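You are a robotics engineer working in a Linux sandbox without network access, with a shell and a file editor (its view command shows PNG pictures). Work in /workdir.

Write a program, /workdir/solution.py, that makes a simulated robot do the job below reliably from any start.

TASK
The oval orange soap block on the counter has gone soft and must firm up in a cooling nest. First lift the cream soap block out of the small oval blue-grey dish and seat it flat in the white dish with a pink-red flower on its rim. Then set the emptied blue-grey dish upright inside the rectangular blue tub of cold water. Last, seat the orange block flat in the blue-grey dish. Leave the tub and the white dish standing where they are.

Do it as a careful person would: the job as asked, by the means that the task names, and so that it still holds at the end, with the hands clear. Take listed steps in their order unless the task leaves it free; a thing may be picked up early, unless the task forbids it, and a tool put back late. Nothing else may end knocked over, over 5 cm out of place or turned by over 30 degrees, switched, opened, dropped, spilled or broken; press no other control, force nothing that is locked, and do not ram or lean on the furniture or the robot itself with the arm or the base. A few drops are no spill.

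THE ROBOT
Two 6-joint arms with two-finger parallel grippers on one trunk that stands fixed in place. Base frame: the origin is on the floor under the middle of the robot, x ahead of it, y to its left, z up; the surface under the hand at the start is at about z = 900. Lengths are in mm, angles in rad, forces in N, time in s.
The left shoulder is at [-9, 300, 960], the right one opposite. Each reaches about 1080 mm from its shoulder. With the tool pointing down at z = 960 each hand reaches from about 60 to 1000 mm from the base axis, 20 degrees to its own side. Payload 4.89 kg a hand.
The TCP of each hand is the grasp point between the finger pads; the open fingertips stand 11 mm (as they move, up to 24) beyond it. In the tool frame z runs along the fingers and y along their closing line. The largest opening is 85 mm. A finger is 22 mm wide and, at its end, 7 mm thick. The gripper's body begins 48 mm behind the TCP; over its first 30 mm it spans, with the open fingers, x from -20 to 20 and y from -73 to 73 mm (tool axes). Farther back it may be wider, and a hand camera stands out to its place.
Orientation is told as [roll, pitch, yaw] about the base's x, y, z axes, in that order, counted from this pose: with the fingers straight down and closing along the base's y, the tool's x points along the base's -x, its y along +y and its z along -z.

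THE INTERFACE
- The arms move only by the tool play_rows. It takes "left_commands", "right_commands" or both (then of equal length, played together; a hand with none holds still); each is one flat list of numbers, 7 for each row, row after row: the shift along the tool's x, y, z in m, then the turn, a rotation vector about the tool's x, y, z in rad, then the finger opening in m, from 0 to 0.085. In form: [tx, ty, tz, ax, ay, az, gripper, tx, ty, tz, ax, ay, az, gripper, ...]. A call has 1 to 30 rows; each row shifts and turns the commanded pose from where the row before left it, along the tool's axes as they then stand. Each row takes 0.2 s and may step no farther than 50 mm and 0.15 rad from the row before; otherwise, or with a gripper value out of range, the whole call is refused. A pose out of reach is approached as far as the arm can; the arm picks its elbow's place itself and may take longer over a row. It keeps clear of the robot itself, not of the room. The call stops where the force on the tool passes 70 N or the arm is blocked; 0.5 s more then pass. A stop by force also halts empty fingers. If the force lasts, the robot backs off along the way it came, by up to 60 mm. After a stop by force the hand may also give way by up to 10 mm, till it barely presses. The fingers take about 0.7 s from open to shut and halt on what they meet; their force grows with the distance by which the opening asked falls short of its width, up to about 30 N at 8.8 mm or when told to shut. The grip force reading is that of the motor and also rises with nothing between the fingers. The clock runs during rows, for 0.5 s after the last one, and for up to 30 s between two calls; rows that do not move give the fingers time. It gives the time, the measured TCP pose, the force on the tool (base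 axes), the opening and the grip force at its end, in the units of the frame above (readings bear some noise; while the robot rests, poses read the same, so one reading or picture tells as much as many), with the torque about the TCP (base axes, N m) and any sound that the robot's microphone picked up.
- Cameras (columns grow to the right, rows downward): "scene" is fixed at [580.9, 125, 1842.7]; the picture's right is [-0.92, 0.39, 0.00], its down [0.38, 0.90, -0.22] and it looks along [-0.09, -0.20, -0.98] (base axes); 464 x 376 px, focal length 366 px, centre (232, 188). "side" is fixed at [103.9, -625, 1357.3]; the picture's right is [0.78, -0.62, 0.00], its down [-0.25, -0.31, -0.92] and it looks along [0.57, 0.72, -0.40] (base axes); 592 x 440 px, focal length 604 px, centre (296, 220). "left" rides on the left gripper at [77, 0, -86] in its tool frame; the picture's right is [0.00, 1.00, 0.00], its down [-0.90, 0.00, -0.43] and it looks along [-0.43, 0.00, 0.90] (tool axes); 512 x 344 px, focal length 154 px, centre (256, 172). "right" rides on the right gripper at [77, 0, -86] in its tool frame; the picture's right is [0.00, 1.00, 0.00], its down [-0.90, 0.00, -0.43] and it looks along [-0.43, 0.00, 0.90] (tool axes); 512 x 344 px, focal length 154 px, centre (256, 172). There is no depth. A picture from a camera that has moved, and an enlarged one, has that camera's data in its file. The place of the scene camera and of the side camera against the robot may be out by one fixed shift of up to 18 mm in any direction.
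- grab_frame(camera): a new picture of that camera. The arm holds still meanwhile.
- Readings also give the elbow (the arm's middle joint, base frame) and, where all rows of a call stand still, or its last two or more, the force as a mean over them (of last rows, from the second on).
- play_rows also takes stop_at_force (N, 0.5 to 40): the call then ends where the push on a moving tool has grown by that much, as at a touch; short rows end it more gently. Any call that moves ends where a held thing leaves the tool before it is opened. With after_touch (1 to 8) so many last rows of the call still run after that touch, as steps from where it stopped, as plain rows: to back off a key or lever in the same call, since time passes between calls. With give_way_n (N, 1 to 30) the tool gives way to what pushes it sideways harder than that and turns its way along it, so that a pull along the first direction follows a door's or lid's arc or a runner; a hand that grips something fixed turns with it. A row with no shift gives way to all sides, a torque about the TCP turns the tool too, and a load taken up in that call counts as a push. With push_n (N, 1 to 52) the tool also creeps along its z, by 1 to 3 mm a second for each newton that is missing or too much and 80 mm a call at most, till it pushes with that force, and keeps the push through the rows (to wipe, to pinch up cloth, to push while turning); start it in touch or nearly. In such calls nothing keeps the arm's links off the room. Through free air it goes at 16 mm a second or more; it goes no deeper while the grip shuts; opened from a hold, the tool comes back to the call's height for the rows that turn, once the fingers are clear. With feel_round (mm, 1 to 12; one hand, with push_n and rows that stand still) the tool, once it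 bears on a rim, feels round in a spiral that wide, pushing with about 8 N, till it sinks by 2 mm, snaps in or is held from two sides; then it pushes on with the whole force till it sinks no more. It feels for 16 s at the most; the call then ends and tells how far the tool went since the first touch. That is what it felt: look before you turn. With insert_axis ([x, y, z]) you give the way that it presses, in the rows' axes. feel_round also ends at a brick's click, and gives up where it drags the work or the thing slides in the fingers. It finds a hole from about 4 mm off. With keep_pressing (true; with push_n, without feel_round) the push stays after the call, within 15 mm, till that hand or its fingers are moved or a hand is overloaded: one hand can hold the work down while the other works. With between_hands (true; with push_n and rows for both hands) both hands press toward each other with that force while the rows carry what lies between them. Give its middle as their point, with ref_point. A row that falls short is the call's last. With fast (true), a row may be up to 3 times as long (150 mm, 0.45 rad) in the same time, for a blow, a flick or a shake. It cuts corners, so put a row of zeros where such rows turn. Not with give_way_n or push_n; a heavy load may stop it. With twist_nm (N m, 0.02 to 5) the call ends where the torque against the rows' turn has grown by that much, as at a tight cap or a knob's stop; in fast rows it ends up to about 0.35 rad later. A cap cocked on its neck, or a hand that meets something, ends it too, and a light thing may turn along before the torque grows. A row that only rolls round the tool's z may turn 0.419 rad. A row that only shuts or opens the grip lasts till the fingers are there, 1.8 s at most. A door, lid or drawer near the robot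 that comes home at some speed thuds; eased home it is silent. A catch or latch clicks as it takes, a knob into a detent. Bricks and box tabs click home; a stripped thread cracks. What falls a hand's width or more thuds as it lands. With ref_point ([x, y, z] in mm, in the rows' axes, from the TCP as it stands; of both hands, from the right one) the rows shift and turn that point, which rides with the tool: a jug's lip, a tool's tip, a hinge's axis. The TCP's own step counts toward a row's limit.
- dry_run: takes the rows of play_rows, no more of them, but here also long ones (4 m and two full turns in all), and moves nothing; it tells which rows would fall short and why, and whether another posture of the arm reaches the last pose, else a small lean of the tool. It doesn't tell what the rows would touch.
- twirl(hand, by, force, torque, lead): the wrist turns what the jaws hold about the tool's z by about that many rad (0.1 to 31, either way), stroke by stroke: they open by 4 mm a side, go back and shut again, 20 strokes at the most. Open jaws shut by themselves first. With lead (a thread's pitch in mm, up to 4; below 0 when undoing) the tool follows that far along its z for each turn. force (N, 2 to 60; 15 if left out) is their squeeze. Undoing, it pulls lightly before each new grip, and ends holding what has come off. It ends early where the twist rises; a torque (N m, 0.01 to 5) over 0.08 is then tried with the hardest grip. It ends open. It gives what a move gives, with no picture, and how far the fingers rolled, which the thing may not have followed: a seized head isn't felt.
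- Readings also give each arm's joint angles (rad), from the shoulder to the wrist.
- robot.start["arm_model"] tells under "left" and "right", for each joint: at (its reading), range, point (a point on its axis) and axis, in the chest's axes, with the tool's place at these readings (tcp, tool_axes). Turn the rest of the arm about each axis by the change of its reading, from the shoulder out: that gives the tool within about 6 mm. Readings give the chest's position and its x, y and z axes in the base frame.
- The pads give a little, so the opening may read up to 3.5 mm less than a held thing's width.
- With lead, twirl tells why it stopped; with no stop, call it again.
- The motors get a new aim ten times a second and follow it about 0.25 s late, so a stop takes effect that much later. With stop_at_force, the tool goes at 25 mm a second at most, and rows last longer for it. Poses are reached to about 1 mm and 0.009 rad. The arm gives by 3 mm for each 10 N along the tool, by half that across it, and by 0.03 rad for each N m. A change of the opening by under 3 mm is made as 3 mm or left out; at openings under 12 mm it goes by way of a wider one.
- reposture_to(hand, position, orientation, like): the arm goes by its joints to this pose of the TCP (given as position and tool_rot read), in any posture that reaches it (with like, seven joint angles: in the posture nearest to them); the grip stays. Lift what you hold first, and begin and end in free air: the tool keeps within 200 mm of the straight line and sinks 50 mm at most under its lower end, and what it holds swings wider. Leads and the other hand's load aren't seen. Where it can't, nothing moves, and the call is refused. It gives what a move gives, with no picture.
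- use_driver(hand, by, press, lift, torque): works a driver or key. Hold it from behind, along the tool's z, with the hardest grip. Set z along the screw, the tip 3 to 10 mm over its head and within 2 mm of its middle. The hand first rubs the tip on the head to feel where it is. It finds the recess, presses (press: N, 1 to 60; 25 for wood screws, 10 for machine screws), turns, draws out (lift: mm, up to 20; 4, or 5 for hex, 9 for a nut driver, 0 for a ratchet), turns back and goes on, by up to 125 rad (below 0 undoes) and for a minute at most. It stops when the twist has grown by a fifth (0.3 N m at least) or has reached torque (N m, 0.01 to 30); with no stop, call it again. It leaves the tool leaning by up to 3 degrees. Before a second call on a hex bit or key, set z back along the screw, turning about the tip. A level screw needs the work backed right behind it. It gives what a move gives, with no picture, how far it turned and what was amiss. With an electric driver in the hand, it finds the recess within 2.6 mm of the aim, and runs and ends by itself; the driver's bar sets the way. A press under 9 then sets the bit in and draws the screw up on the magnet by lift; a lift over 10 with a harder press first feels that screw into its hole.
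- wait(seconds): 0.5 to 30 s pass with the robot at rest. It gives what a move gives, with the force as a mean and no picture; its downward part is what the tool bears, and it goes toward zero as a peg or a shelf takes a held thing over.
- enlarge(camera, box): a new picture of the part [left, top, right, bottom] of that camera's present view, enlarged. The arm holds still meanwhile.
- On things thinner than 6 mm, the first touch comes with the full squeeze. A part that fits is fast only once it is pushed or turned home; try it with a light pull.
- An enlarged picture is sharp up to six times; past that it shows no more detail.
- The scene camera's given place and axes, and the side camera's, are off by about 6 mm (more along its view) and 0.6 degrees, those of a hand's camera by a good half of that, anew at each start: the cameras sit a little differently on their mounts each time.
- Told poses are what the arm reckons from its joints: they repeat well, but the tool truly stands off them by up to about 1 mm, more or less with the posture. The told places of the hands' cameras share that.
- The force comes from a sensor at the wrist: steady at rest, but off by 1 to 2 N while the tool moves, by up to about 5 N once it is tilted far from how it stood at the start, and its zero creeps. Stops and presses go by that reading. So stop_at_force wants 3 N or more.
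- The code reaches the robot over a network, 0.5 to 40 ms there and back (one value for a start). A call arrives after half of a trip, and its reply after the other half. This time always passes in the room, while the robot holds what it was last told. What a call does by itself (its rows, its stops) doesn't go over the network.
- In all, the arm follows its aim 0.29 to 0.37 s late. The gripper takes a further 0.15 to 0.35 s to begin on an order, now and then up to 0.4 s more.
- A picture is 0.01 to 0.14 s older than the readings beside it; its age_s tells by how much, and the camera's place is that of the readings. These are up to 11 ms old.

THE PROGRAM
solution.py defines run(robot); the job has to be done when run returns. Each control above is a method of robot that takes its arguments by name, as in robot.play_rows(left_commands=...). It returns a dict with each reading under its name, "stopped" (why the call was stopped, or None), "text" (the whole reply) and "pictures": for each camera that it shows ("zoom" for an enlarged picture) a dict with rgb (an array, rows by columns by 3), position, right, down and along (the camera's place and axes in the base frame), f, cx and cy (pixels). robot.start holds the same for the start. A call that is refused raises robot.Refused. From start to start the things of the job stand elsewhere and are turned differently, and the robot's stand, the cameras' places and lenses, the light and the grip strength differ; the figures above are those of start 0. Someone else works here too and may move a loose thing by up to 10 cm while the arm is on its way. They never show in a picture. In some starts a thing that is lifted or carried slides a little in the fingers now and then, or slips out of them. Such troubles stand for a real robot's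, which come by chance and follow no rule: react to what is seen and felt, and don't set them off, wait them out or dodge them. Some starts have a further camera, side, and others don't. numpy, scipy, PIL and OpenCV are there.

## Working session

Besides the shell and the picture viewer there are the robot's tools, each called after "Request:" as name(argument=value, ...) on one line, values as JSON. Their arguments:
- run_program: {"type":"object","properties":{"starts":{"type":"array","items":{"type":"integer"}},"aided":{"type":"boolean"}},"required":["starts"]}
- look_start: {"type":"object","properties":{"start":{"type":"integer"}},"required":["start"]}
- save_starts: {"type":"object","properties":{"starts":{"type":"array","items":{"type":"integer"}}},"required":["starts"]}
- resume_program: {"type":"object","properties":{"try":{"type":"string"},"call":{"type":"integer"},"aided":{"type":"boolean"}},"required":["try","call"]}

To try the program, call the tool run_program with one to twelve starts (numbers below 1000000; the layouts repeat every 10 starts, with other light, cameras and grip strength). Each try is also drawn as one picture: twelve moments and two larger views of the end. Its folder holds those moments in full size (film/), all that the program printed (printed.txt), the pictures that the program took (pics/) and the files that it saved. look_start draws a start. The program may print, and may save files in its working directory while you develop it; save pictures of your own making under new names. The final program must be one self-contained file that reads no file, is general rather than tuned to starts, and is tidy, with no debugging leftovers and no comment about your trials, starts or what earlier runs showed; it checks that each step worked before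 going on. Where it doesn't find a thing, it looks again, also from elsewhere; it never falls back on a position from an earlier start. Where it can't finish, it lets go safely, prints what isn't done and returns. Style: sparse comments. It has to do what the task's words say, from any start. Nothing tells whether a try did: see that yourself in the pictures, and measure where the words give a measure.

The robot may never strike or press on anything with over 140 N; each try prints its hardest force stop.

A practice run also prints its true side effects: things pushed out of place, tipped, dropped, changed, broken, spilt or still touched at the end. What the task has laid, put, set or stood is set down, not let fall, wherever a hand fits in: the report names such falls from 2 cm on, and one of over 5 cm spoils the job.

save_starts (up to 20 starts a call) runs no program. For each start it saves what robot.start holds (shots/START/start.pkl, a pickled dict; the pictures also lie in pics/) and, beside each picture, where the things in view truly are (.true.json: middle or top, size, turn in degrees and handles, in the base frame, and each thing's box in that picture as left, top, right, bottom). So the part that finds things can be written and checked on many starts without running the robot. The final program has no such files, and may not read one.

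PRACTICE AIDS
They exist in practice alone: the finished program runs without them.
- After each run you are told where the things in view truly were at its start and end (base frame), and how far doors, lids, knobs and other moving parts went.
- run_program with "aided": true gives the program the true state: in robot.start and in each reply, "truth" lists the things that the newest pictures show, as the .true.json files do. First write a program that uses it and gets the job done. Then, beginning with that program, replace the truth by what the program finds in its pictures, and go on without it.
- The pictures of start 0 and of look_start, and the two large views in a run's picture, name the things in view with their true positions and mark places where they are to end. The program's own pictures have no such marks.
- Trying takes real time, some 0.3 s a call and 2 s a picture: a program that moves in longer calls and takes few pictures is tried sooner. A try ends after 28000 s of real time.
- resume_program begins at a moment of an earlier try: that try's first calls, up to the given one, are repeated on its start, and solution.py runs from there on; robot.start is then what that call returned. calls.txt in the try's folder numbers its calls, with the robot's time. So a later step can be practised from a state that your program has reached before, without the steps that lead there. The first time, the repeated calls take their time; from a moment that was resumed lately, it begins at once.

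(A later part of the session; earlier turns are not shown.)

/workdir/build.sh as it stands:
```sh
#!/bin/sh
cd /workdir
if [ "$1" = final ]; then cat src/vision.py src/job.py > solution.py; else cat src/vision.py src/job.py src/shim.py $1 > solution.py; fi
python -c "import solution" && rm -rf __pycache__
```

```bash
cd /workdir && cat src/shim.py src/stage_drop.py && cat tools/dev2.py && cat tools/logsum.py && ls runs tools
```

```text
# ======================= development shim (not part of the final program)
import pickle as _pk, time as _time, traceback as _tb
_N = {CREAM: 'milk soap bar', ORANGE: 'honey soap bar', DISH: 'soap dish', TUB: 'tablet tub', FLOWERED: 'flower dish'}
_S = dict(t=0.0, truth={}, rec=[], stack=[], job=None)
def _log(*a):
    with open('log.txt', 'a') as f: print('%6.1f' % _S['t'], ' ' * len(_S['stack']), *a, file=f)
def _f(x):
    if isinstance(x, Pose): return '[%.1f %.1f %.1f y%.1f t%.1f]' % (*x.p, np.degrees(x.yaw), np.degrees(x.tilt))
    if isinstance(x, Shape): return x.name.split()[0]
    if isinstance(x, Sighting): return '%s s%.2f e%.2f c%.2f v%.2f' % (_f(x.pose), x.score, x.edge, x.colour, x.seen)
    if isinstance(x, Grasp): return 'G%s' % ([g.index(x) for g in GRASPS.values() if x in g] or ['skew'])[0]
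    if isinstance(x, (tuple, list)): return '(' + ' '.join(_f(y) for y in x) + ')'
    if isinstance(x, np.ndarray): return str(x.round(1))
    if isinstance(x, Camera): return x.name
    if isinstance(x, View): return 'V'
    if isinstance(x, float): return '%.1f' % x
    return str(x)
def _true(sh):
    t = _S['truth'].get(_N[sh])
    if not t: return None
    c = np.array(t.get('centre', t.get('top')), float)
    return c, t['yaw'] + (90 if sh in (DISH, FLOWERED) else 0), t.get('tilt', 0), t['at']
def _err(sh, pose):
    t = _true(sh)
    if t is None or pose is None: return ''
    c = pose @ (UP * {DISH: 14.3, TUB: 4, FLOWERED: 6}.get(sh, 0))
    return 'ERR %s y%.1f tt%d%s' % ((c - t[0]).round(1), np.degrees(wrap(pose.yaw - np.radians(t[1]), sh.period)), t[2], '' if t[3] == len(_S['rec']) else ' (old)')
class _Robot:
    def __init__(s, r):
        s.r, s.start, s.Refused = r, r.start, r.Refused
        if not all(c in r.start.get('pictures', {}) for c in ('scene', 'left', 'right')):
            pics = {c: r.grab_frame(camera=c)['pictures'][c] for c in ('scene', 'left', 'right')}
            s.start = dict(r.wait(seconds=0.5), pictures=pics)
    def __getattr__(s, name):
        def call(**kw):
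            r = getattr(s.r, name)(**kw)
            _S['t'] = r.get('time_s', _S['t'])
            if r.get('stopped'): _log('STOP', r['stopped'][:40], _S['job'].hand.name, r[_S['job'].hand.name + '_position'], r[_S['job'].hand.name + '_force'])
            if 'heard' in r.get('text', '') or 'sound' in r.get('text', ''): _log('SOUND', [l for l in r['text'].split('\n') if 'heard' in l or 'sound' in l])
            if name in ('grab_frame', 'enlarge'):
                for t in r.get('truth', []): _S['truth'][t['name']] = dict(t, at=len(_S['rec']) + 1)
                job = _S['job']; cam = kw['camera']
                d = dict(tag='/'.join(_S['stack']), cam=cam, pic=r['pictures']['zoom' if name == 'enlarge' else cam], zoom=name == 'enlarge', t=_S['t'], truth={k: dict(v) for k, v in _S['truth'].items()},
                         known={k.name: (v.p, v.R) for k, v in job.known.items()}, cast=job.scene.cast)
                for h in job.hands:
                    if h.name == cam: d.update(side=cam, p=h.pose.p, R=h.pose.R, gap=h.gap, corr=h.correction.copy(), cast=h.cast, load=h.load and (h.load[0].name, h.load[1].p, h.load[1].R))
                _S['rec'].append(d)
            return r
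        return call
def _wrap(cls, name, after):
    fn = getattr(cls, name)
    def w(self, *a, **k):
        _S['stack'].append(name + ''.join(':' + _f(x) for x in a if isinstance(x, Shape)))
        try: r = fn(self, *a, **k)
        finally: _S['stack'].pop()
        extra = after(self, a, r)
        if extra is not None: _log('#%d' % (len(_S['rec']) - 1), name, _f([x for x in a if isinstance(x, (Shape, Camera, Grasp))]), '->', _f(r), extra)
        return r
    setattr(cls, name, w)
_wrap(Job, 'match', lambda s, a, r: _err(a[0], r.pose))
_wrap(Job, 'locate', lambda s, a, r: _err(a[0], r) if r.tilt > 1e-3 else None)
_wrap(Job, 'still_there', lambda s, a, r: ' known ' + _err(a[0], s.known[a[0]]))
_wrap(Job, 'calibrate', lambda s, a, r: _f(s.hand.correction) + str(s.hand.calibrated))
_wrap(Job, 'check_load', lambda s, a, r: 'gap %.1f ' % s.hand.gap + _f(s.hand.pose @ s.hand.load[1]) + _err(s.hand.load[0], s.hand.pose @ s.hand.load[1]))
_C = []
_wrap(Job, 'effort', lambda s, a, r: _C.append(int(round(r))))
def _pl(s, a, r):
    out = 'pick %s put %s' % (_C[-16::4], _C[-15::2]); _C.clear(); return out
_wrap(Job, 'plan', _pl)
_wrap(Job, 'open_spot', lambda s, a, r: _C.clear() or '')
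for _n in ('pick', 'lower', 'place', 'verify', 'find', 'transfer', 'set_down', 'make_room'):
    _wrap(Job, _n, lambda s, a, r: 'gap %.1f ' % s.hand.gap + _f(s.hand.pose.p) + _f(tool_angles(s.hand.pose)))
_wrap(Job, 'spot', lambda s, a, r: None if r else '')
_init = Job.__init__
def _i(self, robot): _S['job'] = self; _init(self, robot)
Job.__init__ = _i
_run = run
def run(robot):
    try: _run(_Robot(robot))
    except Exception: _log(_tb.format_exc()); raise
    finally:
        _log('END cpu %.0f' % _time.process_time()); _pk.dump(_S['rec'], open('rec.pkl', 'wb'))

# staged drops near the rim of each vessel (development only)
_lower = Job.lower
_dropped = {}
def _staged(self, vessel, place):
    hand = self.hand; thing = hand.load[0]
    if thing in _dropped or thing not in _WHICH: return _lower(self, vessel, place)
    _dropped[thing] = 1
    rng = np.random.default_rng(int(1e4 * abs(hand.correction).sum()) + len(_dropped))
    way = (self.known[thing].p - self.known[vessel].p) * [1, 1, 0]; way /= np.linalg.norm(way)
    d = rng.uniform(*{CREAM: (25, 65), DISH: (25, 90), ORANGE: (22, 70)}[thing])
    hand.move(hand.pose.shifted(way * d), 22.0)
    squeeze = hand.opening
    hand.grip(hand.gap + 12); hand.play([np.zeros(6)] * 5); hand.grip(squeeze)
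    _log('SOUND staged drop', thing.name, round(d))
    return False
Job.lower = _staged
_WHICH = (CREAM, ORANGE)
import sys,types,pickle,glob,time,numpy as np,cv2
sys.path.insert(0,'/workdir/tools')
from mont import mont
M=types.ModuleType('sol'); sys.modules['sol']=M
import os
SRC=os.environ.get("SRC","/workdir/src")
exec(open(SRC+"/vision.py").read()+open(SRC+"/job.py").read(),M.__dict__)
from sol import *
SHN={s.name:s for s in (CREAM,ORANGE,DISH,TUB,FLOWERED)}
TN={CREAM: 'milk soap bar', ORANGE: 'honey soap bar', DISH: 'soap dish', TUB: 'tablet tub', FLOWERED: 'flower dish'}
def load(run):
    R=pickle.load(open(f'/workdir/runs/{run}/rec.pkl','rb'))
    for i,d in enumerate(R): d['i']=i; d['run']=run
    return R
def tool(d): return Pose(d['p'],d['R'])
def known(d): return {SHN[k]:Pose(*v) for k,v in d['known'].items()}
def held(d): return d.get('load') and (SHN[d['load'][0]],Pose(*d['load'][1:]))
def view(d,past=True):
    if 'p' not in d: return View(d['pic'],d['cast'])
    v=View(d['pic'],d['cast'],d['R']@d['corr'])
    for part in gripper_parts(d['gap']): v.hide(tool(d)@part)
    if past and d.get('load'): sh,h=held(d); v.hide(tool(d)@h@sh.body,4.0)
    return v
def truth(d,sh):
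    t=d['truth'].get(TN[sh])
    if not t: return None
    c=np.array(t.get('centre',t.get('top')),float)
    return Pose.flat(c[0],c[1],c[2]-{DISH:14.3,TUB:4,FLOWERED:6}.get(sh,0),np.radians(t['yaw']+(90 if sh in(DISH,FLOWERED) else 0)))
def fresh(d,sh): return d['truth'].get(TN[sh],{}).get('at')==d['i']+1
def err(d,sh,pose):
    t=d['truth'][TN[sh]]; c=pose@(UP*{DISH:14.3,TUB:4,FLOWERED:6}.get(sh,0))
    return np.r_[c-t.get('centre',t.get('top')),np.degrees(wrap(pose.yaw-truth(d,sh).yaw,sh.period)),np.degrees(pose.tilt)-t.get('tilt',0)]
def draw(v,items=(),mask=True,label=''):
    im=np.clip(v.rgb*min(2.5,210/np.percentile(v.rgb,95)),0,255).astype(np.uint8).copy()
    if mask:
        cs,_=cv2.findContours((v.visible<0.5).astype(np.uint8),cv2.RETR_LIST,cv2.CHAIN_APPROX_NONE); cv2.drawContours(im,cs,-1,(0,255,255),1)
    for sh,pose,col in items:
        for u in v.project(v.contour(sh,pose)[0]): cv2.circle(im,(int(u[0]),int(u[1])),0,col,-1)
    cv2.putText(im,label,(4,16),0,.55,(255,255,0),2)
    return im
import sys,re,glob,numpy as np
for pat in sys.argv[1:]:
  for f in sorted(glob.glob(f'/workdir/runs/{pat}*/log.txt')):
    print('==',f.split('/')[-2]); mins={}
    for l in open(f):
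        l=l.rstrip(); m=re.search(r'ERR \[([^\]]*)\] y(\S+) tt(\d+)( \(old\))?',l); show=False
        if m:
            e=np.array(m[1].split(),float); t=float(l[:6])
            if t>25 and not m[4] and (np.abs(e).max()>3.2 or abs(float(m[2]))>4): show=True
            if int(m[3])>8: show=True
        m=re.search(r'match \((\S+)\).* t(\S+)\] s(\S+)',l)
        if m:
            if float(l[:6])>8: mins[m[1]]=min(mins.get(m[1],9),float(m[3]))
            if float(m[2])>0: show=True
        if re.search(r'-> (False|None)',l) and not re.search('transfer|calibrate',l): show=True
        if re.search(r'plan|held|SOUND|find|Trace|Error|END|locate|set_down|room|open_spot|\]False',l): show=True
        if show: print(re.sub(r' +',' ',l)[:190])
    print('  min scores',mins)
runs:
002_start0
003_start0
004_start0
005_start0
005_start1
005_start2
005_start3
006_start4
006_start5
006_start6
006_start7
006_start8
006_start9
007_start0
007_start8
008_start21
008_start22
008_start23
008_start24
008_start25
008_start26
012_start123
012_start124
012_start150
012_start157
012_start21
012_start22
013_start21
013_start28
013_start29
013_start36
014_start21
015_start21
016_start41
016_start44
016_start45
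016_start47

tools:
aided1.py
avg.py
b1.py
b1s.py
col.py
dev.py
dev2.py
lib0.py
logsum.py
m.py
mont.py
old.py
rec.py
summ.py
t1.py
t10.py
t11.py
t12.py
t13.py
t14.py
t2.py
t3.py
t4.py
t5.py
t6.py
t7.py
t8.py
t9.py
u1.py
u2.py
u3.py
u4.py
u5.py
u6.py
u7.py
u8.py
u9.py
v1.py
v2.py
v3.py
```

```bash
cd /workdir && cp -r src out/src_v2 && ./build.sh final && wc -l solution.py && grep -n "truth\|_log\|open(" solution.py | head
```

```text
1037 solution.py
```

Request:
run_program(starts=[200,201,202,203,204,205,206,207,208,209])

```text
start 200: the program ran to its end; ended at 155 s after 126 calls; force stops 0; side effects: none; picture: runs/017_start200/film.png
truly, at the start (base frame, mm): milk soap bar middle [580.0, 20.0, 929.0], turned 178.0 degrees; flower dish top [631.0, 224.0, 906.0], turned 108.0 degrees; soap dish middle [580.0, 20.0, 914.0], turned 90.0 degrees; tablet tub top [691.0, -216.0, 904.0], turned 177.0 degrees; honey soap bar middle [618.0, -327.0, 915.0], turned 4.0 degrees; grey dish top [580.0, 20.0, 916.0], turned 90.0 degrees; make-up sponge middle [569.0, 320.0, 914.0]; flowered soap dish middle [631.0, 224.0, 912.0], turned 108.0 degrees; make-up mirror head middle [869.0, 210.0, 1150.0], turned to 0.0 degrees (shut -35.0, open 35.0); face powder compact lid middle [649.0, 440.0, 915.0], turned to -0.0 degrees (shut 0.0, open 150.0); face powder compact middle [649.0, 440.0, 905.0], turned -78.0 degrees; laundry tablet tub middle [691.0, -216.0, 925.0], turned 177.0 degrees; make-up mirror switch middle [823.0, 210.0, 925.0], turned to -7.0 degrees (shut -7.0, open 7.0); clothes peg jaw middle [517.0, -448.0, 905.0], turned to -0.0 degrees (shut 0.0, open 11.0); clothes peg middle [522.0, -452.0, 905.0], turned -130.0 degrees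; make-up mirror middle [869.0, 210.0, 1025.0], turned -90.0 degrees
truly, at the end (base frame, mm): milk soap bar middle [631.0, 224.0, 919.0], turned -160.0 degrees; flower dish top [631.0, 224.0, 906.0], turned 108.0 degrees; soap dish middle [701.0, -215.0, 918.0], turned 88.0 degrees; tablet tub top [691.0, -216.0, 904.0], turned 177.0 degrees; honey soap bar middle [701.0, -215.0, 935.0], turned -3.0 degrees; grey dish top [701.0, -215.0, 920.0], turned 88.0 degrees; clothes peg jaw middle [517.0, -448.0, 905.0], turned to -0.0 degrees (shut 0.0, open 11.0); clothes peg middle [522.0, -452.0, 905.0], turned -130.0 degrees; make-up sponge middle [569.0, 320.0, 914.0]; mask spatula middle [548.0, 520.0, 902.0], turned -85.0 degrees; clothes peg jaw middle [546.0, -551.0, 905.0], turned to -0.0 degrees (shut 0.0, open 11.0); clothes peg middle [552.0, -549.0, 905.0], turned -70.0 degrees; face powder compact lid middle [649.0, 440.0, 915.0], turned to -0.0 degrees (shut 0.0, open 150.0); mixing cup middle [569.0, 590.0, 935.0], turned -90.0 degrees; face powder compact middle [649.0, 440.0, 905.0], turned -78.0 degrees; heated roller middle [679.0, -460.0, 929.0], turned -90.0 degrees
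truly, parts that move: make-up mirror head turns from -35 (shut) to 35 (open) degrees: 0 at the start, 0 to 0 on the way, 0 at the end; face powder compact lid turns from 0 (shut) to 150 (open) degrees: -0 at the start, -0 to -0 on the way, -0 at the end; make-up mirror switch turns from -7 (shut) to 7 (open) degrees: -7 at the start, -7 to -7 on the way, -7 at the end; clothes peg jaw turns from 0 (shut) to 11 (open) degrees: -0 at the start, -0 to -0 on the way, -0 at the end; clothes peg jaw turns from 0 (shut) to 11 (open) degrees: -0 at the start, -0 to -0 on the way, -0 at the end; clothes peg jaw turns from 0 (shut) to 11 (open) degrees: -0 at the start, -0 to -0 on the way, -0 at the end; straightener top arm turns from 0 (shut) to 9 (open) degrees: 9 at the start, 9 to 9 on the way, 9 at the end; hair straightener switch turns from -7 (shut) to 7 (open) degrees: -7 at the start, -7 to -7 on the way, -7 at the end
Done: cream soap into the flowered dish
Done: blue-grey dish into the blue tub
Done: orange soap into the blue-grey dish

start 201: the program ran to its end; ended at 157 s after 126 calls; force stops 0; side effects: none; picture: runs/017_start201/film.png
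truly, at the start (base frame, mm): milk soap bar middle [530.0, 120.0, 929.0], turned 178.0 degrees; flower dish top [451.0, 261.0, 906.0], turned -29.0 degrees; soap dish middle [530.0, 120.0, 914.0], turned 90.0 degrees; tablet tub top [511.0, -135.0, 904.0], turned -175.0 degrees; honey soap bar middle [590.0, -262.0, 915.0], turned 128.0 degrees; grey dish top [530.0, 120.0, 916.0], turned 90.0 degrees; laundry tablet tub middle [511.0, -135.0, 925.0], turned -175.0 degrees; heated roller middle [752.0, -229.0, 973.0], turned -90.0 degrees; heated roller middle [752.0, -283.0, 973.0], turned -90.0 degrees; heated roller middle [629.0, -360.0, 929.0], turned -90.0 degrees; clothes peg jaw middle [467.0, -348.0, 905.0], turned to -0.0 degrees (shut 0.0, open 11.0); clothes peg middle [472.0, -352.0, 905.0], turned -130.0 degrees; roller heater lid middle [778.0, -310.0, 1007.0], turned to -0.0 degrees (shut 0.0, open 100.0); straightener top arm middle [723.0, 10.0, 945.0], turned to 9.0 degrees (shut 0.0, open 9.0); flowered soap dish middle [451.0, 261.0, 912.0], turned -29.0 degrees; heated roller middle [806.0, -229.0, 973.0], turned -90.0 degrees
truly, at the end (base frame, mm): milk soap bar middle [450.0, 260.0, 919.0], turned -120.0 degrees; flower dish top [451.0, 261.0, 906.0], turned -30.0 degrees; soap dish middle [523.0, -133.0, 918.0], turned -85.0 degrees; tablet tub top [511.0, -135.0, 904.0], turned -175.0 degrees; honey soap bar middle [524.0, -132.0, 935.0], turned 4.0 degrees; grey dish top [523.0, -133.0, 920.0], turned -85.0 degrees; clothes peg jaw middle [467.0, -348.0, 905.0], turned to -0.0 degrees (shut 0.0, open 11.0); clothes peg middle [472.0, -352.0, 905.0], turned -130.0 degrees; make-up sponge middle [519.0, 420.0, 914.0]; clothes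 peg jaw middle [496.0, -451.0, 905.0], turned to -0.0 degrees (shut 0.0, open 11.0); clothes peg middle [502.0, -449.0, 905.0], turned -70.0 degrees; flowered soap dish middle [451.0, 261.0, 912.0], turned -30.0 degrees; heated roller middle [629.0, -360.0, 929.0], turned -90.0 degrees; face powder compact lid middle [599.0, 540.0, 915.0], turned to -0.0 degrees (shut 0.0, open 150.0); face powder compact middle [599.0, 540.0, 905.0], turned -78.0 degrees; laundry tablet tub middle [511.0, -135.0, 925.0], turned -175.0 degrees
truly, parts that move: clothes peg jaw turns from 0 (shut) to 11 (open) degrees: -0 at the start, -0 to -0 on the way, -0 at the end; roller heater lid turns from 0 (shut) to 100 (open) degrees: -0 at the start, -0 to -0 on the way, -0 at the end; straightener top arm turns from 0 (shut) to 9 (open) degrees: 9 at the start, 9 to 9 on the way, 9 at the end; make-up mirror head turns from -35 (shut) to 35 (open) degrees: 0 at the start, 0 to 0 on the way, 0 at the end; clothes peg jaw turns from 0 (shut) to 11 (open) degrees: -0 at the start, -0 to -0 on the way, -0 at the end; clothes peg jaw turns from 0 (shut) to 11 (open) degrees: -0 at the start, -0 to -0 on the way, -0 at the end; roller heater switch turns from -7 (shut) to 7 (open) degrees: -7 at the start, -7 to -7 on the way, -7 at the end; face powder compact lid turns from 0 (shut) to 150 (open) degrees: -0 at the start, -0 to -0 on the way, -0 at the end
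Done: cream soap into the flowered dish
Done: blue-grey dish into the blue tub
Done: orange soap into the blue-grey dish

start 202: the program ran to its end; ended at 177 s after 141 calls; force stops 0; side effects: none; picture: runs/017_start202/film.png
truly, at the start (base frame, mm): milk soap bar middle [480.0, 70.0, 929.0], turned 178.0 degrees; flower dish top [581.0, 299.0, 906.0], turned -151.0 degrees; soap dish middle [480.0, 70.0, 914.0], turned 90.0 degrees; tablet tub top [451.0, -148.0, 904.0], turned 10.0 degrees; honey soap bar middle [495.0, -298.0, 915.0], turned -121.0 degrees; grey dish top [480.0, 70.0, 916.0], turned 90.0 degrees; laundry tablet tub middle [451.0, -148.0, 925.0], turned 10.0 degrees; heated roller middle [702.0, -279.0, 973.0], turned -90.0 degrees; heated roller middle [702.0, -333.0, 973.0], turned -90.0 degrees; roller heater lid middle [728.0, -360.0, 1007.0], turned to -0.0 degrees (shut 0.0, open 100.0); heated roller middle [579.0, -410.0, 929.0], turned -90.0 degrees; heated roller middle [702.0, -387.0, 973.0], turned -90.0 degrees; heated roller middle [756.0, -279.0, 973.0], turned -90.0 degrees; clothes peg jaw middle [417.0, -398.0, 905.0], turned to -0.0 degrees (shut 0.0, open 11.0); clothes peg middle [422.0, -402.0, 905.0], turned -130.0 degrees; heated roller middle [756.0, -333.0, 973.0], turned -90.0 degrees
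truly, at the end (base frame, mm): milk soap bar middle [578.0, 299.0, 919.0], turned 120.0 degrees; flower dish top [581.0, 299.0, 906.0], turned -151.0 degrees; soap dish middle [437.0, -150.0, 918.0], turned -80.0 degrees; tablet tub top [451.0, -148.0, 904.0], turned 10.0 degrees; honey soap bar middle [434.0, -149.0, 935.0], turned -170.0 degrees; grey dish top [437.0, -150.0, 920.0], turned -80.0 degrees; make-up sponge middle [469.0, 370.0, 914.0]; clothes peg jaw middle [417.0, -398.0, 905.0], turned to -0.0 degrees (shut 0.0, open 11.0); clothes peg middle [422.0, -402.0, 905.0], turned -130.0 degrees; heated roller middle [579.0, -410.0, 929.0], turned -90.0 degrees; clothes peg middle [452.0, -499.0, 905.0], turned -70.0 degrees; clothes peg jaw middle [446.0, -501.0, 905.0], turned to -0.0 degrees (shut 0.0, open 11.0); face powder compact lid middle [549.0, 490.0, 915.0], turned to -0.0 degrees (shut 0.0, open 150.0); face powder compact middle [549.0, 490.0, 905.0], turned -78.0 degrees; flowered soap dish middle [581.0, 299.0, 912.0], turned -151.0 degrees; heated roller middle [702.0, -387.0, 973.0], turned -90.0 degrees
truly, parts that move: roller heater lid turns from 0 (shut) to 100 (open) degrees: -0 at the start, -0 to -0 on the way, -0 at the end; clothes peg jaw turns from 0 (shut) to 11 (open) degrees: -0 at the start, -0 to -0 on the way, -0 at the end; make-up mirror head turns from -35 (shut) to 35 (open) degrees: 0 at the start, 0 to 0 on the way, 0 at the end; clothes peg jaw turns from 0 (shut) to 11 (open) degrees: -0 at the start, -0 to -0 on the way, -0 at the end; clothes peg jaw turns from 0 (shut) to 11 (open) degrees: -0 at the start, -0 to -0 on the way, -0 at the end; make-up mirror switch turns from -7 (shut) to 7 (open) degrees: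 -7 at the start, -7 to -7 on the way, -7 at the end; face powder compact lid turns from 0 (shut) to 150 (open) degrees: -0 at the start, -0 to -0 on the way, -0 at the end; straightener top arm turns from 0 (shut) to 9 (open) degrees: 9 at the start, 9 to 9 on the way, 9 at the end
Done: cream soap into the flowered dish
Done: blue-grey dish into the blue tub
Done: orange soap into the blue-grey dish

start 203: the program ran to its end; ended at 174 s after 139 calls; force stops 0; side effects: none; picture: runs/017_start203/film.png
truly, at the start (base frame, mm): milk soap bar middle [580.0, 70.0, 929.0], turned 178.0 degrees; flower dish top [641.0, 284.0, 906.0], turned 91.0 degrees; soap dish middle [580.0, 70.0, 914.0], turned 90.0 degrees; tablet tub top [698.0, -162.0, 904.0], turned -3.0 degrees; honey soap bar middle [642.0, -260.0, 915.0], turned -12.0 degrees; grey dish top [580.0, 70.0, 916.0], turned 90.0 degrees; flowered soap dish middle [641.0, 284.0, 912.0], turned 91.0 degrees; clothes peg jaw middle [517.0, -398.0, 905.0], turned to -0.0 degrees (shut 0.0, open 11.0); clothes peg middle [522.0, -402.0, 905.0], turned -130.0 degrees; make-up sponge middle [569.0, 370.0, 914.0]; make-up mirror head middle [869.0, 260.0, 1150.0], turned to 0.0 degrees (shut -35.0, open 35.0); heated roller middle [679.0, -410.0, 929.0], turned -90.0 degrees; laundry tablet tub middle [698.0, -162.0, 925.0], turned -3.0 degrees; clothes peg middle [552.0, -499.0, 905.0], turned -70.0 degrees; clothes peg jaw middle [546.0, -501.0, 905.0], turned to -0.0 degrees (shut 0.0, open 11.0); heated roller middle [802.0, -279.0, 973.0], turned -90.0 degrees
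truly, at the end (base frame, mm): milk soap bar middle [641.0, 285.0, 919.0], turned -177.0 degrees; flower dish top [641.0, 284.0, 906.0], turned 91.0 degrees; soap dish middle [705.0, -163.0, 918.0], turned 88.0 degrees; tablet tub top [698.0, -162.0, 904.0], turned -3.0 degrees; honey soap bar middle [705.0, -163.0, 935.0], turned -2.0 degrees; grey dish top [705.0, -163.0, 920.0], turned 88.0 degrees; clothes peg jaw middle [517.0, -398.0, 905.0], turned to -0.0 degrees (shut 0.0, open 11.0); clothes peg middle [522.0, -402.0, 905.0], turned -130.0 degrees; make-up sponge middle [569.0, 370.0, 914.0]; clothes peg jaw middle [546.0, -501.0, 905.0], turned to -0.0 degrees (shut 0.0, open 11.0); clothes peg middle [552.0, -499.0, 905.0], turned -70.0 degrees; mask spatula middle [548.0, 570.0, 902.0], turned -85.0 degrees; heated roller middle [679.0, -410.0, 929.0], turned -90.0 degrees; flowered soap dish middle [641.0, 284.0, 912.0], turned 91.0 degrees; face powder compact lid middle [649.0, 490.0, 915.0], turned to -0.0 degrees (shut 0.0, open 150.0); face powder compact middle [649.0, 490.0, 905.0], turned -78.0 degrees
truly, parts that move: clothes peg jaw turns from 0 (shut) to 11 (open) degrees: -0 at the start, -0 to -0 on the way, -0 at the end; make-up mirror head turns from -35 (shut) to 35 (open) degrees: 0 at the start, 0 to 0 on the way, 0 at the end; clothes peg jaw turns from 0 (shut) to 11 (open) degrees: -0 at the start, -0 to -0 on the way, -0 at the end; clothes peg jaw turns from 0 (shut) to 11 (open) degrees: -0 at the start, -0 to -0 on the way, -0 at the end; face powder compact lid turns from 0 (shut) to 150 (open) degrees: -0 at the start, -0 to -0 on the way, -0 at the end; make-up mirror switch turns from -7 (shut) to 7 (open) degrees: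 -7 at the start, -7 to -7 on the way, -7 at the end; straightener top arm turns from 0 (shut) to 9 (open) degrees: 9 at the start, 9 to 9 on the way, 9 at the end; hair straightener switch turns from -7 (shut) to 7 (open) degrees: -7 at the start, -7 to -7 on the way, -7 at the end
Done: cream soap into the flowered dish
Done: blue-grey dish into the blue tub
Done: orange soap into the blue-grey dish

start 204: the program ran to its end; ended at 208 s after 171 calls; force stops 0; side effects: none; picture: runs/017_start204/film.png
truly, at the start (base frame, mm): milk soap bar middle [530.0, 20.0, 929.0], turned 178.0 degrees; flower dish top [638.0, 293.0, 906.0], turned 113.0 degrees; soap dish middle [530.0, 20.0, 914.0], turned 90.0 degrees; tablet tub top [490.0, -126.0, 904.0], turned -91.0 degrees; honey soap bar middle [430.0, -347.0, 915.0], turned -10.0 degrees; grey dish top [530.0, 20.0, 916.0], turned 90.0 degrees; heated roller middle [752.0, -329.0, 973.0], turned -90.0 degrees; make-up sponge middle [519.0, 320.0, 914.0]; laundry tablet tub middle [490.0, -126.0, 925.0], turned -91.0 degrees; make-up mirror head middle [819.0, 210.0, 1150.0], turned to 0.0 degrees (shut -35.0, open 35.0); heated roller middle [752.0, -383.0, 973.0], turned -90.0 degrees; flowered soap dish middle [638.0, 293.0, 912.0], turned 113.0 degrees; straightener top arm middle [723.0, -90.0, 945.0], turned to 9.0 degrees (shut 0.0, open 9.0); roller heater lid middle [778.0, -410.0, 1007.0], turned to -0.0 degrees (shut 0.0, open 100.0); heated roller middle [806.0, -329.0, 973.0], turned -90.0 degrees; heated roller middle [629.0, -460.0, 929.0], turned -90.0 degrees
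truly, at the end (base frame, mm): milk soap bar middle [638.0, 293.0, 919.0], turned -156.0 degrees; flower dish top [638.0, 293.0, 906.0], turned 113.0 degrees; soap dish middle [489.0, -135.0, 918.0], turned -180.0 degrees; tablet tub top [490.0, -125.0, 904.0], turned -91.0 degrees; honey soap bar middle [491.0, -135.0, 935.0], turned -88.0 degrees; grey dish top [489.0, -135.0, 920.0], turned -180.0 degrees; clothes peg jaw middle [467.0, -448.0, 905.0], turned to -0.0 degrees (shut 0.0, open 11.0); clothes peg middle [472.0, -452.0, 905.0], turned -130.0 degrees; make-up sponge middle [519.0, 320.0, 914.0]; mask spatula middle [498.0, 520.0, 902.0], turned -85.0 degrees; face powder compact lid middle [599.0, 440.0, 915.0], turned to -0.0 degrees (shut 0.0, open 150.0); face powder compact middle [599.0, 440.0, 905.0], turned -78.0 degrees; heated roller middle [629.0, -460.0, 929.0], turned -90.0 degrees; clothes peg jaw middle [496.0, -551.0, 905.0], turned to -0.0 degrees (shut 0.0, open 11.0); clothes peg middle [502.0, -549.0, 905.0], turned -70.0 degrees; mixing cup middle [519.0, 590.0, 935.0], turned -90.0 degrees
truly, parts that move: make-up mirror head turns from -35 (shut) to 35 (open) degrees: 0 at the start, 0 to 0 on the way, 0 at the end; straightener top arm turns from 0 (shut) to 9 (open) degrees: 9 at the start, 9 to 9 on the way, 9 at the end; roller heater lid turns from 0 (shut) to 100 (open) degrees: -0 at the start, -0 to -0 on the way, -0 at the end; face powder compact lid turns from 0 (shut) to 150 (open) degrees: -0 at the start, -0 to -0 on the way, -0 at the end; clothes peg jaw turns from 0 (shut) to 11 (open) degrees: -0 at the start, -0 to -0 on the way, -0 at the end; clothes peg jaw turns from 0 (shut) to 11 (open) degrees: -0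 at the start, -0 to -0 on the way, -0 at the end; clothes peg jaw turns from 0 (shut) to 11 (open) degrees: -0 at the start, -0 to -0 on the way, -0 at the end; make-up mirror switch turns from -7 (shut) to 7 (open) degrees: -7 at the start, -7 to -7 on the way, -7 at the end
Done: cream soap into the flowered dish
Done: blue-grey dish into the blue tub
Done: orange soap into the blue-grey dish

start 205: the program ran to its end; ended at 167 s after 140 calls; force stops 0; side effects: none; picture: runs/017_start205/film.png
truly, at the start (base frame, mm): milk soap bar middle [480.0, 20.0, 929.0], turned 178.0 degrees; flower dish top [563.0, 210.0, 906.0], turned -61.0 degrees; soap dish middle [480.0, 20.0, 914.0], turned 90.0 degrees; tablet tub top [438.0, -140.0, 904.0], turned -87.0 degrees; honey soap bar middle [505.0, -403.0, 915.0], turned -105.0 degrees; grey dish top [480.0, 20.0, 916.0], turned 90.0 degrees; make-up mirror head middle [769.0, 210.0, 1150.0], turned to 0.0 degrees (shut -35.0, open 35.0); flowered soap dish middle [563.0, 210.0, 912.0], turned -61.0 degrees; laundry tablet tub middle [438.0, -140.0, 925.0], turned -87.0 degrees; heated roller middle [702.0, -329.0, 973.0], turned -90.0 degrees; make-up sponge middle [469.0, 320.0, 914.0]; make-up mirror switch middle [723.0, 210.0, 925.0], turned to -7.0 degrees (shut -7.0, open 7.0); heated roller middle [702.0, -383.0, 973.0], turned -90.0 degrees; heated roller middle [579.0, -460.0, 929.0], turned -90.0 degrees; roller heater lid middle [728.0, -410.0, 1007.0], turned to -0.0 degrees (shut 0.0, open 100.0); clothes peg jaw middle [417.0, -448.0, 905.0], turned to -0.0 degrees (shut 0.0, open 11.0)
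truly, at the end (base frame, mm): milk soap bar middle [562.0, 210.0, 919.0], turned -150.0 degrees; flower dish top [563.0, 210.0, 906.0], turned -61.0 degrees; soap dish middle [438.0, -149.0, 918.0], turned 3.0 degrees; tablet tub top [438.0, -140.0, 904.0], turned -87.0 degrees; honey soap bar middle [436.0, -151.0, 935.0], turned -87.0 degrees; grey dish top [438.0, -149.0, 920.0], turned 3.0 degrees; make-up sponge middle [469.0, 320.0, 914.0]; clothes peg jaw middle [417.0, -448.0, 905.0], turned to -0.0 degrees (shut 0.0, open 11.0); clothes peg middle [422.0, -452.0, 905.0], turned -130.0 degrees; face powder compact lid middle [549.0, 440.0, 915.0], turned to -0.0 degrees (shut 0.0, open 150.0); heated roller middle [579.0, -460.0, 929.0], turned -90.0 degrees; face powder compact middle [549.0, 440.0, 905.0], turned -78.0 degrees; mask spatula middle [448.0, 520.0, 902.0], turned -85.0 degrees; clothes peg middle [452.0, -549.0, 905.0], turned -70.0 degrees; clothes peg jaw middle [446.0, -551.0, 905.0], turned to -0.0 degrees (shut 0.0, open 11.0); mixing cup middle [469.0, 590.0, 935.0], turned -90.0 degrees
truly, parts that move: make-up mirror head turns from -35 (shut) to 35 (open) degrees: 0 at the start, 0 to 0 on the way, 0 at the end; make-up mirror switch turns from -7 (shut) to 7 (open) degrees: -7 at the start, -7 to -7 on the way, -7 at the end; roller heater lid turns from 0 (shut) to 100 (open) degrees: -0 at the start, -0 to -0 on the way, -0 at the end; clothes peg jaw turns from 0 (shut) to 11 (open) degrees: -0 at the start, -0 to -0 on the way, -0 at the end; straightener top arm turns from 0 (shut) to 9 (open) degrees: 9 at the start, 9 to 9 on the way, 9 at the end; face powder compact lid turns from 0 (shut) to 150 (open) degrees: -0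 at the start, -0 to -0 on the way, -0 at the end; clothes peg jaw turns from 0 (shut) to 11 (open) degrees: -0 at the start, -0 to -0 on the way, -0 at the end; clothes peg jaw turns from 0 (shut) to 11 (open) degrees: -0 at the start, -0 to -0 on the way, -0 at the end
Done: cream soap into the flowered dish
Done: blue-grey dish into the blue tub
Done: orange soap into the blue-grey dish

start 206: the program ran to its end; ended at 170 s after 139 calls; force stops 0; side effects: none; picture: runs/017_start206/film.png
truly, at the start (base frame, mm): milk soap bar middle [530.0, 70.0, 929.0], turned 178.0 degrees; flower dish top [614.0, 217.0, 906.0], turned 39.0 degrees; soap dish middle [530.0, 70.0, 914.0], turned 90.0 degrees; tablet tub top [477.0, -114.0, 904.0], turned 119.0 degrees; honey soap bar middle [638.0, -308.0, 915.0], turned 170.0 degrees; grey dish top [530.0, 70.0, 916.0], turned 90.0 degrees; flowered soap dish middle [614.0, 217.0, 912.0], turned 39.0 degrees; laundry tablet tub middle [477.0, -114.0, 925.0], turned 119.0 degrees; make-up sponge middle [519.0, 370.0, 914.0]; make-up mirror head middle [819.0, 260.0, 1150.0], turned to 0.0 degrees (shut -35.0, open 35.0); heated roller middle [752.0, -279.0, 973.0], turned -90.0 degrees; clothes peg jaw middle [467.0, -398.0, 905.0], turned to -0.0 degrees (shut 0.0, open 11.0); clothes peg middle [472.0, -402.0, 905.0], turned -130.0 degrees; heated roller middle [629.0, -410.0, 929.0], turned -90.0 degrees; heated roller middle [752.0, -333.0, 973.0], turned -90.0 degrees; roller heater lid middle [778.0, -360.0, 1007.0], turned to -0.0 degrees (shut 0.0, open 100.0)
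truly, at the end (base frame, mm): milk soap bar middle [614.0, 216.0, 919.0], turned 130.0 degrees; flower dish top [614.0, 217.0, 906.0], turned 39.0 degrees; soap dish middle [473.0, -108.0, 918.0], turned -150.0 degrees; tablet tub top [477.0, -114.0, 904.0], turned 119.0 degrees; honey soap bar middle [473.0, -107.0, 935.0], turned 121.0 degrees; grey dish top [473.0, -108.0, 920.0], turned -150.0 degrees; clothes peg jaw middle [467.0, -398.0, 905.0], turned to -0.0 degrees (shut 0.0, open 11.0); clothes peg middle [472.0, -402.0, 905.0], turned -130.0 degrees; make-up sponge middle [519.0, 370.0, 914.0]; clothes peg jaw middle [496.0, -501.0, 905.0], turned to -0.0 degrees (shut 0.0, open 11.0); clothes peg middle [502.0, -499.0, 905.0], turned -70.0 degrees; heated roller middle [629.0, -410.0, 929.0], turned -90.0 degrees; face powder compact lid middle [599.0, 490.0, 915.0], turned to -0.0 degrees (shut 0.0, open 150.0); mask spatula middle [498.0, 570.0, 902.0], turned -85.0 degrees; face powder compact middle [599.0, 490.0, 905.0], turned -78.0 degrees; flowered soap dish middle [614.0, 217.0, 912.0], turned 39.0 degrees
truly, parts that move: make-up mirror head turns from -35 (shut) to 35 (open) degrees: 0 at the start, 0 to 0 on the way, 0 at the end; clothes peg jaw turns from 0 (shut) to 11 (open) degrees: -0 at the start, -0 to -0 on the way, -0 at the end; roller heater lid turns from 0 (shut) to 100 (open) degrees: -0 at the start, -0 to -0 on the way, -0 at the end; clothes peg jaw turns from 0 (shut) to 11 (open) degrees: -0 at the start, -0 to -0 on the way, -0 at the end; clothes peg jaw turns from 0 (shut) to 11 (open) degrees: -0 at the start, -0 to -0 on the way, -0 at the end; make-up mirror switch turns from -7 (shut) to 7 (open) degrees: -7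 at the start, -7 to -7 on the way, -7 at the end; straightener top arm turns from 0 (shut) to 9 (open) degrees: 9 at the start, 9 to 9 on the way, 9 at the end; face powder compact lid turns from 0 (shut) to 150 (open) degrees: -0 at the start, -0 to -0 on the way, -0 at the end
Done: cream soap into the flowered dish
Done: blue-grey dish into the blue tub
Done: orange soap into the blue-grey dish

start 207: the program ran to its end; ended at 149 s after 126 calls; force stops 0; side effects: none; picture: runs/017_start207/film.png
truly, at the start (base frame, mm): milk soap bar middle [580.0, 70.0, 929.0], turned 178.0 degrees; flower dish top [625.0, 211.0, 906.0], turned 47.0 degrees; soap dish middle [580.0, 70.0, 914.0], turned 90.0 degrees; tablet tub top [500.0, -79.0, 904.0], turned 98.0 degrees; honey soap bar middle [593.0, -218.0, 915.0], turned -45.0 degrees; grey dish top [580.0, 70.0, 916.0], turned 90.0 degrees; laundry tablet tub middle [500.0, -79.0, 925.0], turned 98.0 degrees; flowered soap dish middle [625.0, 211.0, 912.0], turned 47.0 degrees; make-up mirror head middle [869.0, 260.0, 1150.0], turned to 0.0 degrees (shut -35.0, open 35.0); make-up sponge middle [569.0, 370.0, 914.0]; clothes peg jaw middle [517.0, -398.0, 905.0], turned to -0.0 degrees (shut 0.0, open 11.0); clothes peg middle [522.0, -402.0, 905.0], turned -130.0 degrees; heated roller middle [802.0, -279.0, 973.0], turned -90.0 degrees; straightener top arm middle [773.0, -40.0, 945.0], turned to 9.0 degrees (shut 0.0, open 9.0); heated roller middle [679.0, -410.0, 929.0], turned -90.0 degrees; make-up mirror switch middle [823.0, 260.0, 925.0], turned to -7.0 degrees (shut -7.0, open 7.0)
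truly, at the end (base frame, mm): milk soap bar middle [626.0, 212.0, 919.0], turned 138.0 degrees; flower dish top [625.0, 211.0, 906.0], turned 47.0 degrees; soap dish middle [501.0, -89.0, 918.0], turned 9.0 degrees; tablet tub top [500.0, -79.0, 904.0], turned 98.0 degrees; honey soap bar middle [502.0, -88.0, 935.0], turned -79.0 degrees; grey dish top [501.0, -89.0, 920.0], turned 9.0 degrees; clothes peg jaw middle [517.0, -398.0, 905.0], turned to -0.0 degrees (shut 0.0, open 11.0); clothes peg middle [522.0, -402.0, 905.0], turned -130.0 degrees; make-up sponge middle [569.0, 370.0, 914.0]; clothes peg jaw middle [546.0, -501.0, 905.0], turned to -0.0 degrees (shut 0.0, open 11.0); clothes peg middle [552.0, -499.0, 905.0], turned -70.0 degrees; mask spatula middle [548.0, 570.0, 902.0], turned -85.0 degrees; heated roller middle [679.0, -410.0, 929.0], turned -90.0 degrees; face powder compact lid middle [649.0, 490.0, 915.0], turned to -0.0 degrees (shut 0.0, open 150.0); face powder compact middle [649.0, 490.0, 905.0], turned -78.0 degrees; flowered soap dish middle [625.0, 211.0, 912.0], turned 47.0 degrees
truly, parts that move: make-up mirror head turns from -35 (shut) to 35 (open) degrees: 0 at the start, 0 to 0 on the way, 0 at the end; clothes peg jaw turns from 0 (shut) to 11 (open) degrees: -0 at the start, -0 to -0 on the way, -0 at the end; straightener top arm turns from 0 (shut) to 9 (open) degrees: 9 at the start, 9 to 9 on the way, 9 at the end; make-up mirror switch turns from -7 (shut) to 7 (open) degrees: -7 at the start, -7 to -7 on the way, -7 at the end; clothes peg jaw turns from 0 (shut) to 11 (open) degrees: -0 at the start, -0 to -0 on the way, -0 at the end; clothes peg jaw turns from 0 (shut) to 11 (open) degrees: -0 at the start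, -0 to -0 on the way, -0 at the end; face powder compact lid turns from 0 (shut) to 150 (open) degrees: -0 at the start, -0 to -0 on the way, -0 at the end; hair straightener switch turns from -7 (shut) to 7 (open) degrees: -7 at the start, -7 to -7 on the way, -7 at the end
Done: cream soap into the flowered dish
Done: blue-grey dish into the blue tub
Done: orange soap into the blue-grey dish

start 208: the program ran to its end; ended at 161 s after 126 calls; force stops 0; side effects: none; picture: runs/017_start208/film.png
truly, at the start (base frame, mm): milk soap bar middle [480.0, 120.0, 929.0], turned 178.0 degrees; flower dish top [438.0, 316.0, 906.0], turned -82.0 degrees; soap dish middle [480.0, 120.0, 914.0], turned 90.0 degrees; tablet tub top [441.0, -32.0, 904.0], turned -56.0 degrees; honey soap bar middle [548.0, -221.0, 915.0], turned 12.0 degrees; grey dish top [480.0, 120.0, 916.0], turned 90.0 degrees; make-up mirror head middle [769.0, 310.0, 1150.0], turned to 0.0 degrees (shut -35.0, open 35.0); heated roller middle [702.0, -229.0, 973.0], turned -90.0 degrees; heated roller middle [702.0, -283.0, 973.0], turned -90.0 degrees; roller heater lid middle [728.0, -310.0, 1007.0], turned to -0.0 degrees (shut 0.0, open 100.0); face powder compact lid middle [549.0, 540.0, 915.0], turned to -0.0 degrees (shut 0.0, open 150.0); day cream jar lid middle [717.0, 523.0, 933.0], turned -93.0 degrees; make-up sponge middle [469.0, 420.0, 914.0]; heated roller middle [756.0, -229.0, 973.0], turned -90.0 degrees; face powder compact middle [549.0, 540.0, 905.0], turned -78.0 degrees; heated roller middle [702.0, -337.0, 973.0], turned -90.0 degrees
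truly, at the end (base frame, mm): milk soap bar middle [437.0, 316.0, 919.0], turned -172.0 degrees; flower dish top [438.0, 316.0, 906.0], turned -82.0 degrees; soap dish middle [436.0, -26.0, 918.0], turned -146.0 degrees; tablet tub top [441.0, -32.0, 904.0], turned -56.0 degrees; honey soap bar middle [435.0, -27.0, 935.0], turned -54.0 degrees; grey dish top [436.0, -26.0, 920.0], turned -146.0 degrees; make-up sponge middle [469.0, 420.0, 914.0]; clothes peg middle [422.0, -352.0, 905.0], turned -130.0 degrees; clothes peg jaw middle [417.0, -348.0, 905.0], turned to -0.0 degrees (shut 0.0, open 11.0); flowered soap dish middle [438.0, 316.0, 912.0], turned -82.0 degrees; clothes peg middle [452.0, -449.0, 905.0], turned -70.0 degrees; clothes peg jaw middle [446.0, -451.0, 905.0], turned to -0.0 degrees (shut 0.0, open 11.0); heated roller middle [579.0, -360.0, 929.0], turned -90.0 degrees; face powder compact lid middle [549.0, 540.0, 915.0], turned to -0.0 degrees (shut 0.0, open 150.0); face powder compact middle [549.0, 540.0, 905.0], turned -78.0 degrees; heated roller middle [702.0, -391.0, 973.0], turned -90.0 degrees
truly, parts that move: make-up mirror head turns from -35 (shut) to 35 (open) degrees: 0 at the start, 0 to 0 on the way, 0 at the end; roller heater lid turns from 0 (shut) to 100 (open) degrees: -0 at the start, -0 to -0 on the way, -0 at the end; face powder compact lid turns from 0 (shut) to 150 (open) degrees: -0 at the start, -0 to -0 on the way, -0 at the end; clothes peg jaw turns from 0 (shut) to 11 (open) degrees: -0 at the start, -0 to -0 on the way, -0 at the end; clothes peg jaw turns from 0 (shut) to 11 (open) degrees: -0 at the start, -0 to -0 on the way, -0 at the end; clothes peg jaw turns from 0 (shut) to 11 (open) degrees: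 -0 at the start, -0 to -0 on the way, -0 at the end; make-up mirror switch turns from -7 (shut) to 7 (open) degrees: -7 at the start, -7 to -7 on the way, -7 at the end; straightener top arm turns from 0 (shut) to 9 (open) degrees: 9 at the start, 9 to 9 on the way, 9 at the end
Done: cream soap into the flowered dish
Done: blue-grey dish into the blue tub
Done: orange soap into the blue-grey dish

start 209: the program ran to its end; ended at 159 s after 124 calls; force stops 0; side effects: none; picture: runs/017_start209/film.png
truly, at the start (base frame, mm): milk soap bar middle [580.0, 70.0, 929.0], turned 178.0 degrees; flower dish top [682.0, 236.0, 906.0], turned 43.0 degrees; soap dish middle [580.0, 70.0, 914.0], turned 90.0 degrees; tablet tub top [526.0, -106.0, 904.0], turned 34.0 degrees; honey soap bar middle [670.0, -330.0, 915.0], turned -11.0 degrees; grey dish top [580.0, 70.0, 916.0], turned 90.0 degrees; laundry tablet tub middle [526.0, -106.0, 925.0], turned 34.0 degrees; clothes peg jaw middle [517.0, -398.0, 905.0], turned to -0.0 degrees (shut 0.0, open 11.0); clothes peg middle [522.0, -402.0, 905.0], turned -130.0 degrees; make-up sponge middle [569.0, 370.0, 914.0]; flowered soap dish middle [682.0, 236.0, 912.0], turned 43.0 degrees; heated roller middle [679.0, -410.0, 929.0], turned -90.0 degrees; make-up mirror head middle [869.0, 260.0, 1150.0], turned to 0.0 degrees (shut -35.0, open 35.0); heated roller middle [802.0, -279.0, 973.0], turned -90.0 degrees; heated roller middle [802.0, -333.0, 973.0], turned -90.0 degrees; clothes peg middle [552.0, -499.0, 905.0], turned -70.0 degrees
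truly, at the end (base frame, mm): milk soap bar middle [682.0, 236.0, 919.0], turned 135.0 degrees; flower dish top [682.0, 236.0, 906.0], turned 43.0 degrees; soap dish middle [517.0, -114.0, 918.0], turned -56.0 degrees; tablet tub top [526.0, -106.0, 904.0], turned 34.0 degrees; honey soap bar middle [516.0, -116.0, 935.0], turned 33.0 degrees; grey dish top [517.0, -114.0, 920.0], turned -56.0 degrees; clothes peg jaw middle [517.0, -398.0, 905.0], turned to -0.0 degrees (shut 0.0, open 11.0); clothes peg middle [522.0, -402.0, 905.0], turned -130.0 degrees; make-up sponge middle [569.0, 370.0, 914.0]; clothes peg jaw middle [546.0, -501.0, 905.0], turned to -0.0 degrees (shut 0.0, open 11.0); clothes peg middle [552.0, -499.0, 905.0], turned -70.0 degrees; heated roller middle [679.0, -410.0, 929.0], turned -90.0 degrees; face powder compact lid middle [649.0, 490.0, 915.0], turned to -0.0 degrees (shut 0.0, open 150.0); face powder compact middle [649.0, 490.0, 905.0], turned -78.0 degrees; laundry tablet tub middle [526.0, -106.0, 925.0], turned 34.0 degrees; flowered soap dish middle [682.0, 236.0, 912.0], turned 43.0 degrees
truly, parts that move: clothes peg jaw turns from 0 (shut) to 11 (open) degrees: -0 at the start, -0 to -0 on the way, -0 at the end; make-up mirror head turns from -35 (shut) to 35 (open) degrees: 0 at the start, 0 to 0 on the way, 0 at the end; clothes peg jaw turns from 0 (shut) to 11 (open) degrees: -0 at the start, -0 to -0 on the way, -0 at the end; clothes peg jaw turns from 0 (shut) to 11 (open) degrees: -0 at the start, -0 to -0 on the way, -0 at the end; face powder compact lid turns from 0 (shut) to 150 (open) degrees: -0 at the start, -0 to -0 on the way, -0 at the end; make-up mirror switch turns from -7 (shut) to 7 (open) degrees: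 -7 at the start, -7 to -7 on the way, -7 at the end; straightener top arm turns from 0 (shut) to 9 (open) degrees: 9 at the start, 9 to 9 on the way, 9 at the end; hair straightener switch turns from -7 (shut) to 7 (open) degrees: -7 at the start, -7 to -7 on the way, -7 at the end
Done: cream soap into the flowered dish
Done: blue-grey dish into the blue tub
Done: orange soap into the blue-grey dish
```

```bash
cd /workdir && cp solution.py out/solution_baseline_017.py && ls runs/017_start204 && head -c 1500 runs/017_start204/calls.txt && for s in 0 1 2 3 4 5 6 7 8 9; do echo 20$s $(wc -l < runs/017_start20$s/calls.txt); done
```

```text
calls.txt
film
film.png
pics
printed.txt
solution.py
1 1.3 s play_rows
2 1.3 s grab_frame
3 2.4 s play_rows
4 2.4 s grab_frame
5 2.5 s grab_frame
6 2.8 s enlarge
7 3.3 s enlarge
8 3.6 s enlarge
9 4.3 s enlarge
10 4.8 s enlarge
11 5.1 s enlarge
12 5.4 s enlarge
13 7.2 s play_rows
14 9.1 s play_rows
15 9.1 s enlarge
16 10.3 s play_rows
17 10.3 s enlarge
18 13.9 s play_rows
19 13.9 s enlarge
20 19.8 s play_rows
21 19.9 s enlarge
22 23.4 s play_rows
23 23.4 s enlarge
24 23.8 s grab_frame
25 26.3 s play_rows
26 26.3 s enlarge
27 26.5 s enlarge
28 26.6 s grab_frame
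29 28.6 s play_rows
30 32.2 s play_rows
31 32.3 s enlarge
32 35.4 s play_rows
33 35.4 s enlarge
34 37.5 s play_rows
35 39.3 s play_rows
36 39.4 s enlarge
37 41.7 s play_rows
38 42.8 s play_rows
39 44.5 s play_rows
40 45.9 s play_rows
41 46.0 s enlarge
42 46.3 s grab_frame
43 48.8 s play_rows
44 48.8 s enlarge
45 50.6 s play_rows
46 50.7 s enlarge
47 52.0 s play_rows
48 52.0 s enlarge
49 52.3 s grab_frame
50 54.2 s play_rows
51 58.5 s play_rows
52 58.5 s enlarge
53 61.1 s play_rows
54 61.1 s enlarge
55 63.5 s play_rows
56 65.8 s play_rows
57 65.8 s enlarge
58 67.9 s play_rows
59 68.0 s enlarge
60 68.2 s enlarge
61 71.2 s play_rows
62 71.2 s enlarge
63 71.4 s enlarge
64 73.4 s play_rows
65 75.7 s play_rows
66 76.9 s play_rows
67 78.6 s play_rows
68 80.1 s play_rows
69 81.6 s play_rows
70 81.6 s enlarge
71 81.9 s enlarge
72 84.5 s play_rows
73 87.0 s play_rows
74 87.0 s enlarge
75 88.0 s play_rows
76 88.1 s enlarge
77 91.5 s play_rows
78 91.5 s enlarge
79 97.4 s play_rows
80 200 126
201 126
202 141
203 139
204 171
205 140
206 139
207 126
208 126
209 124
```

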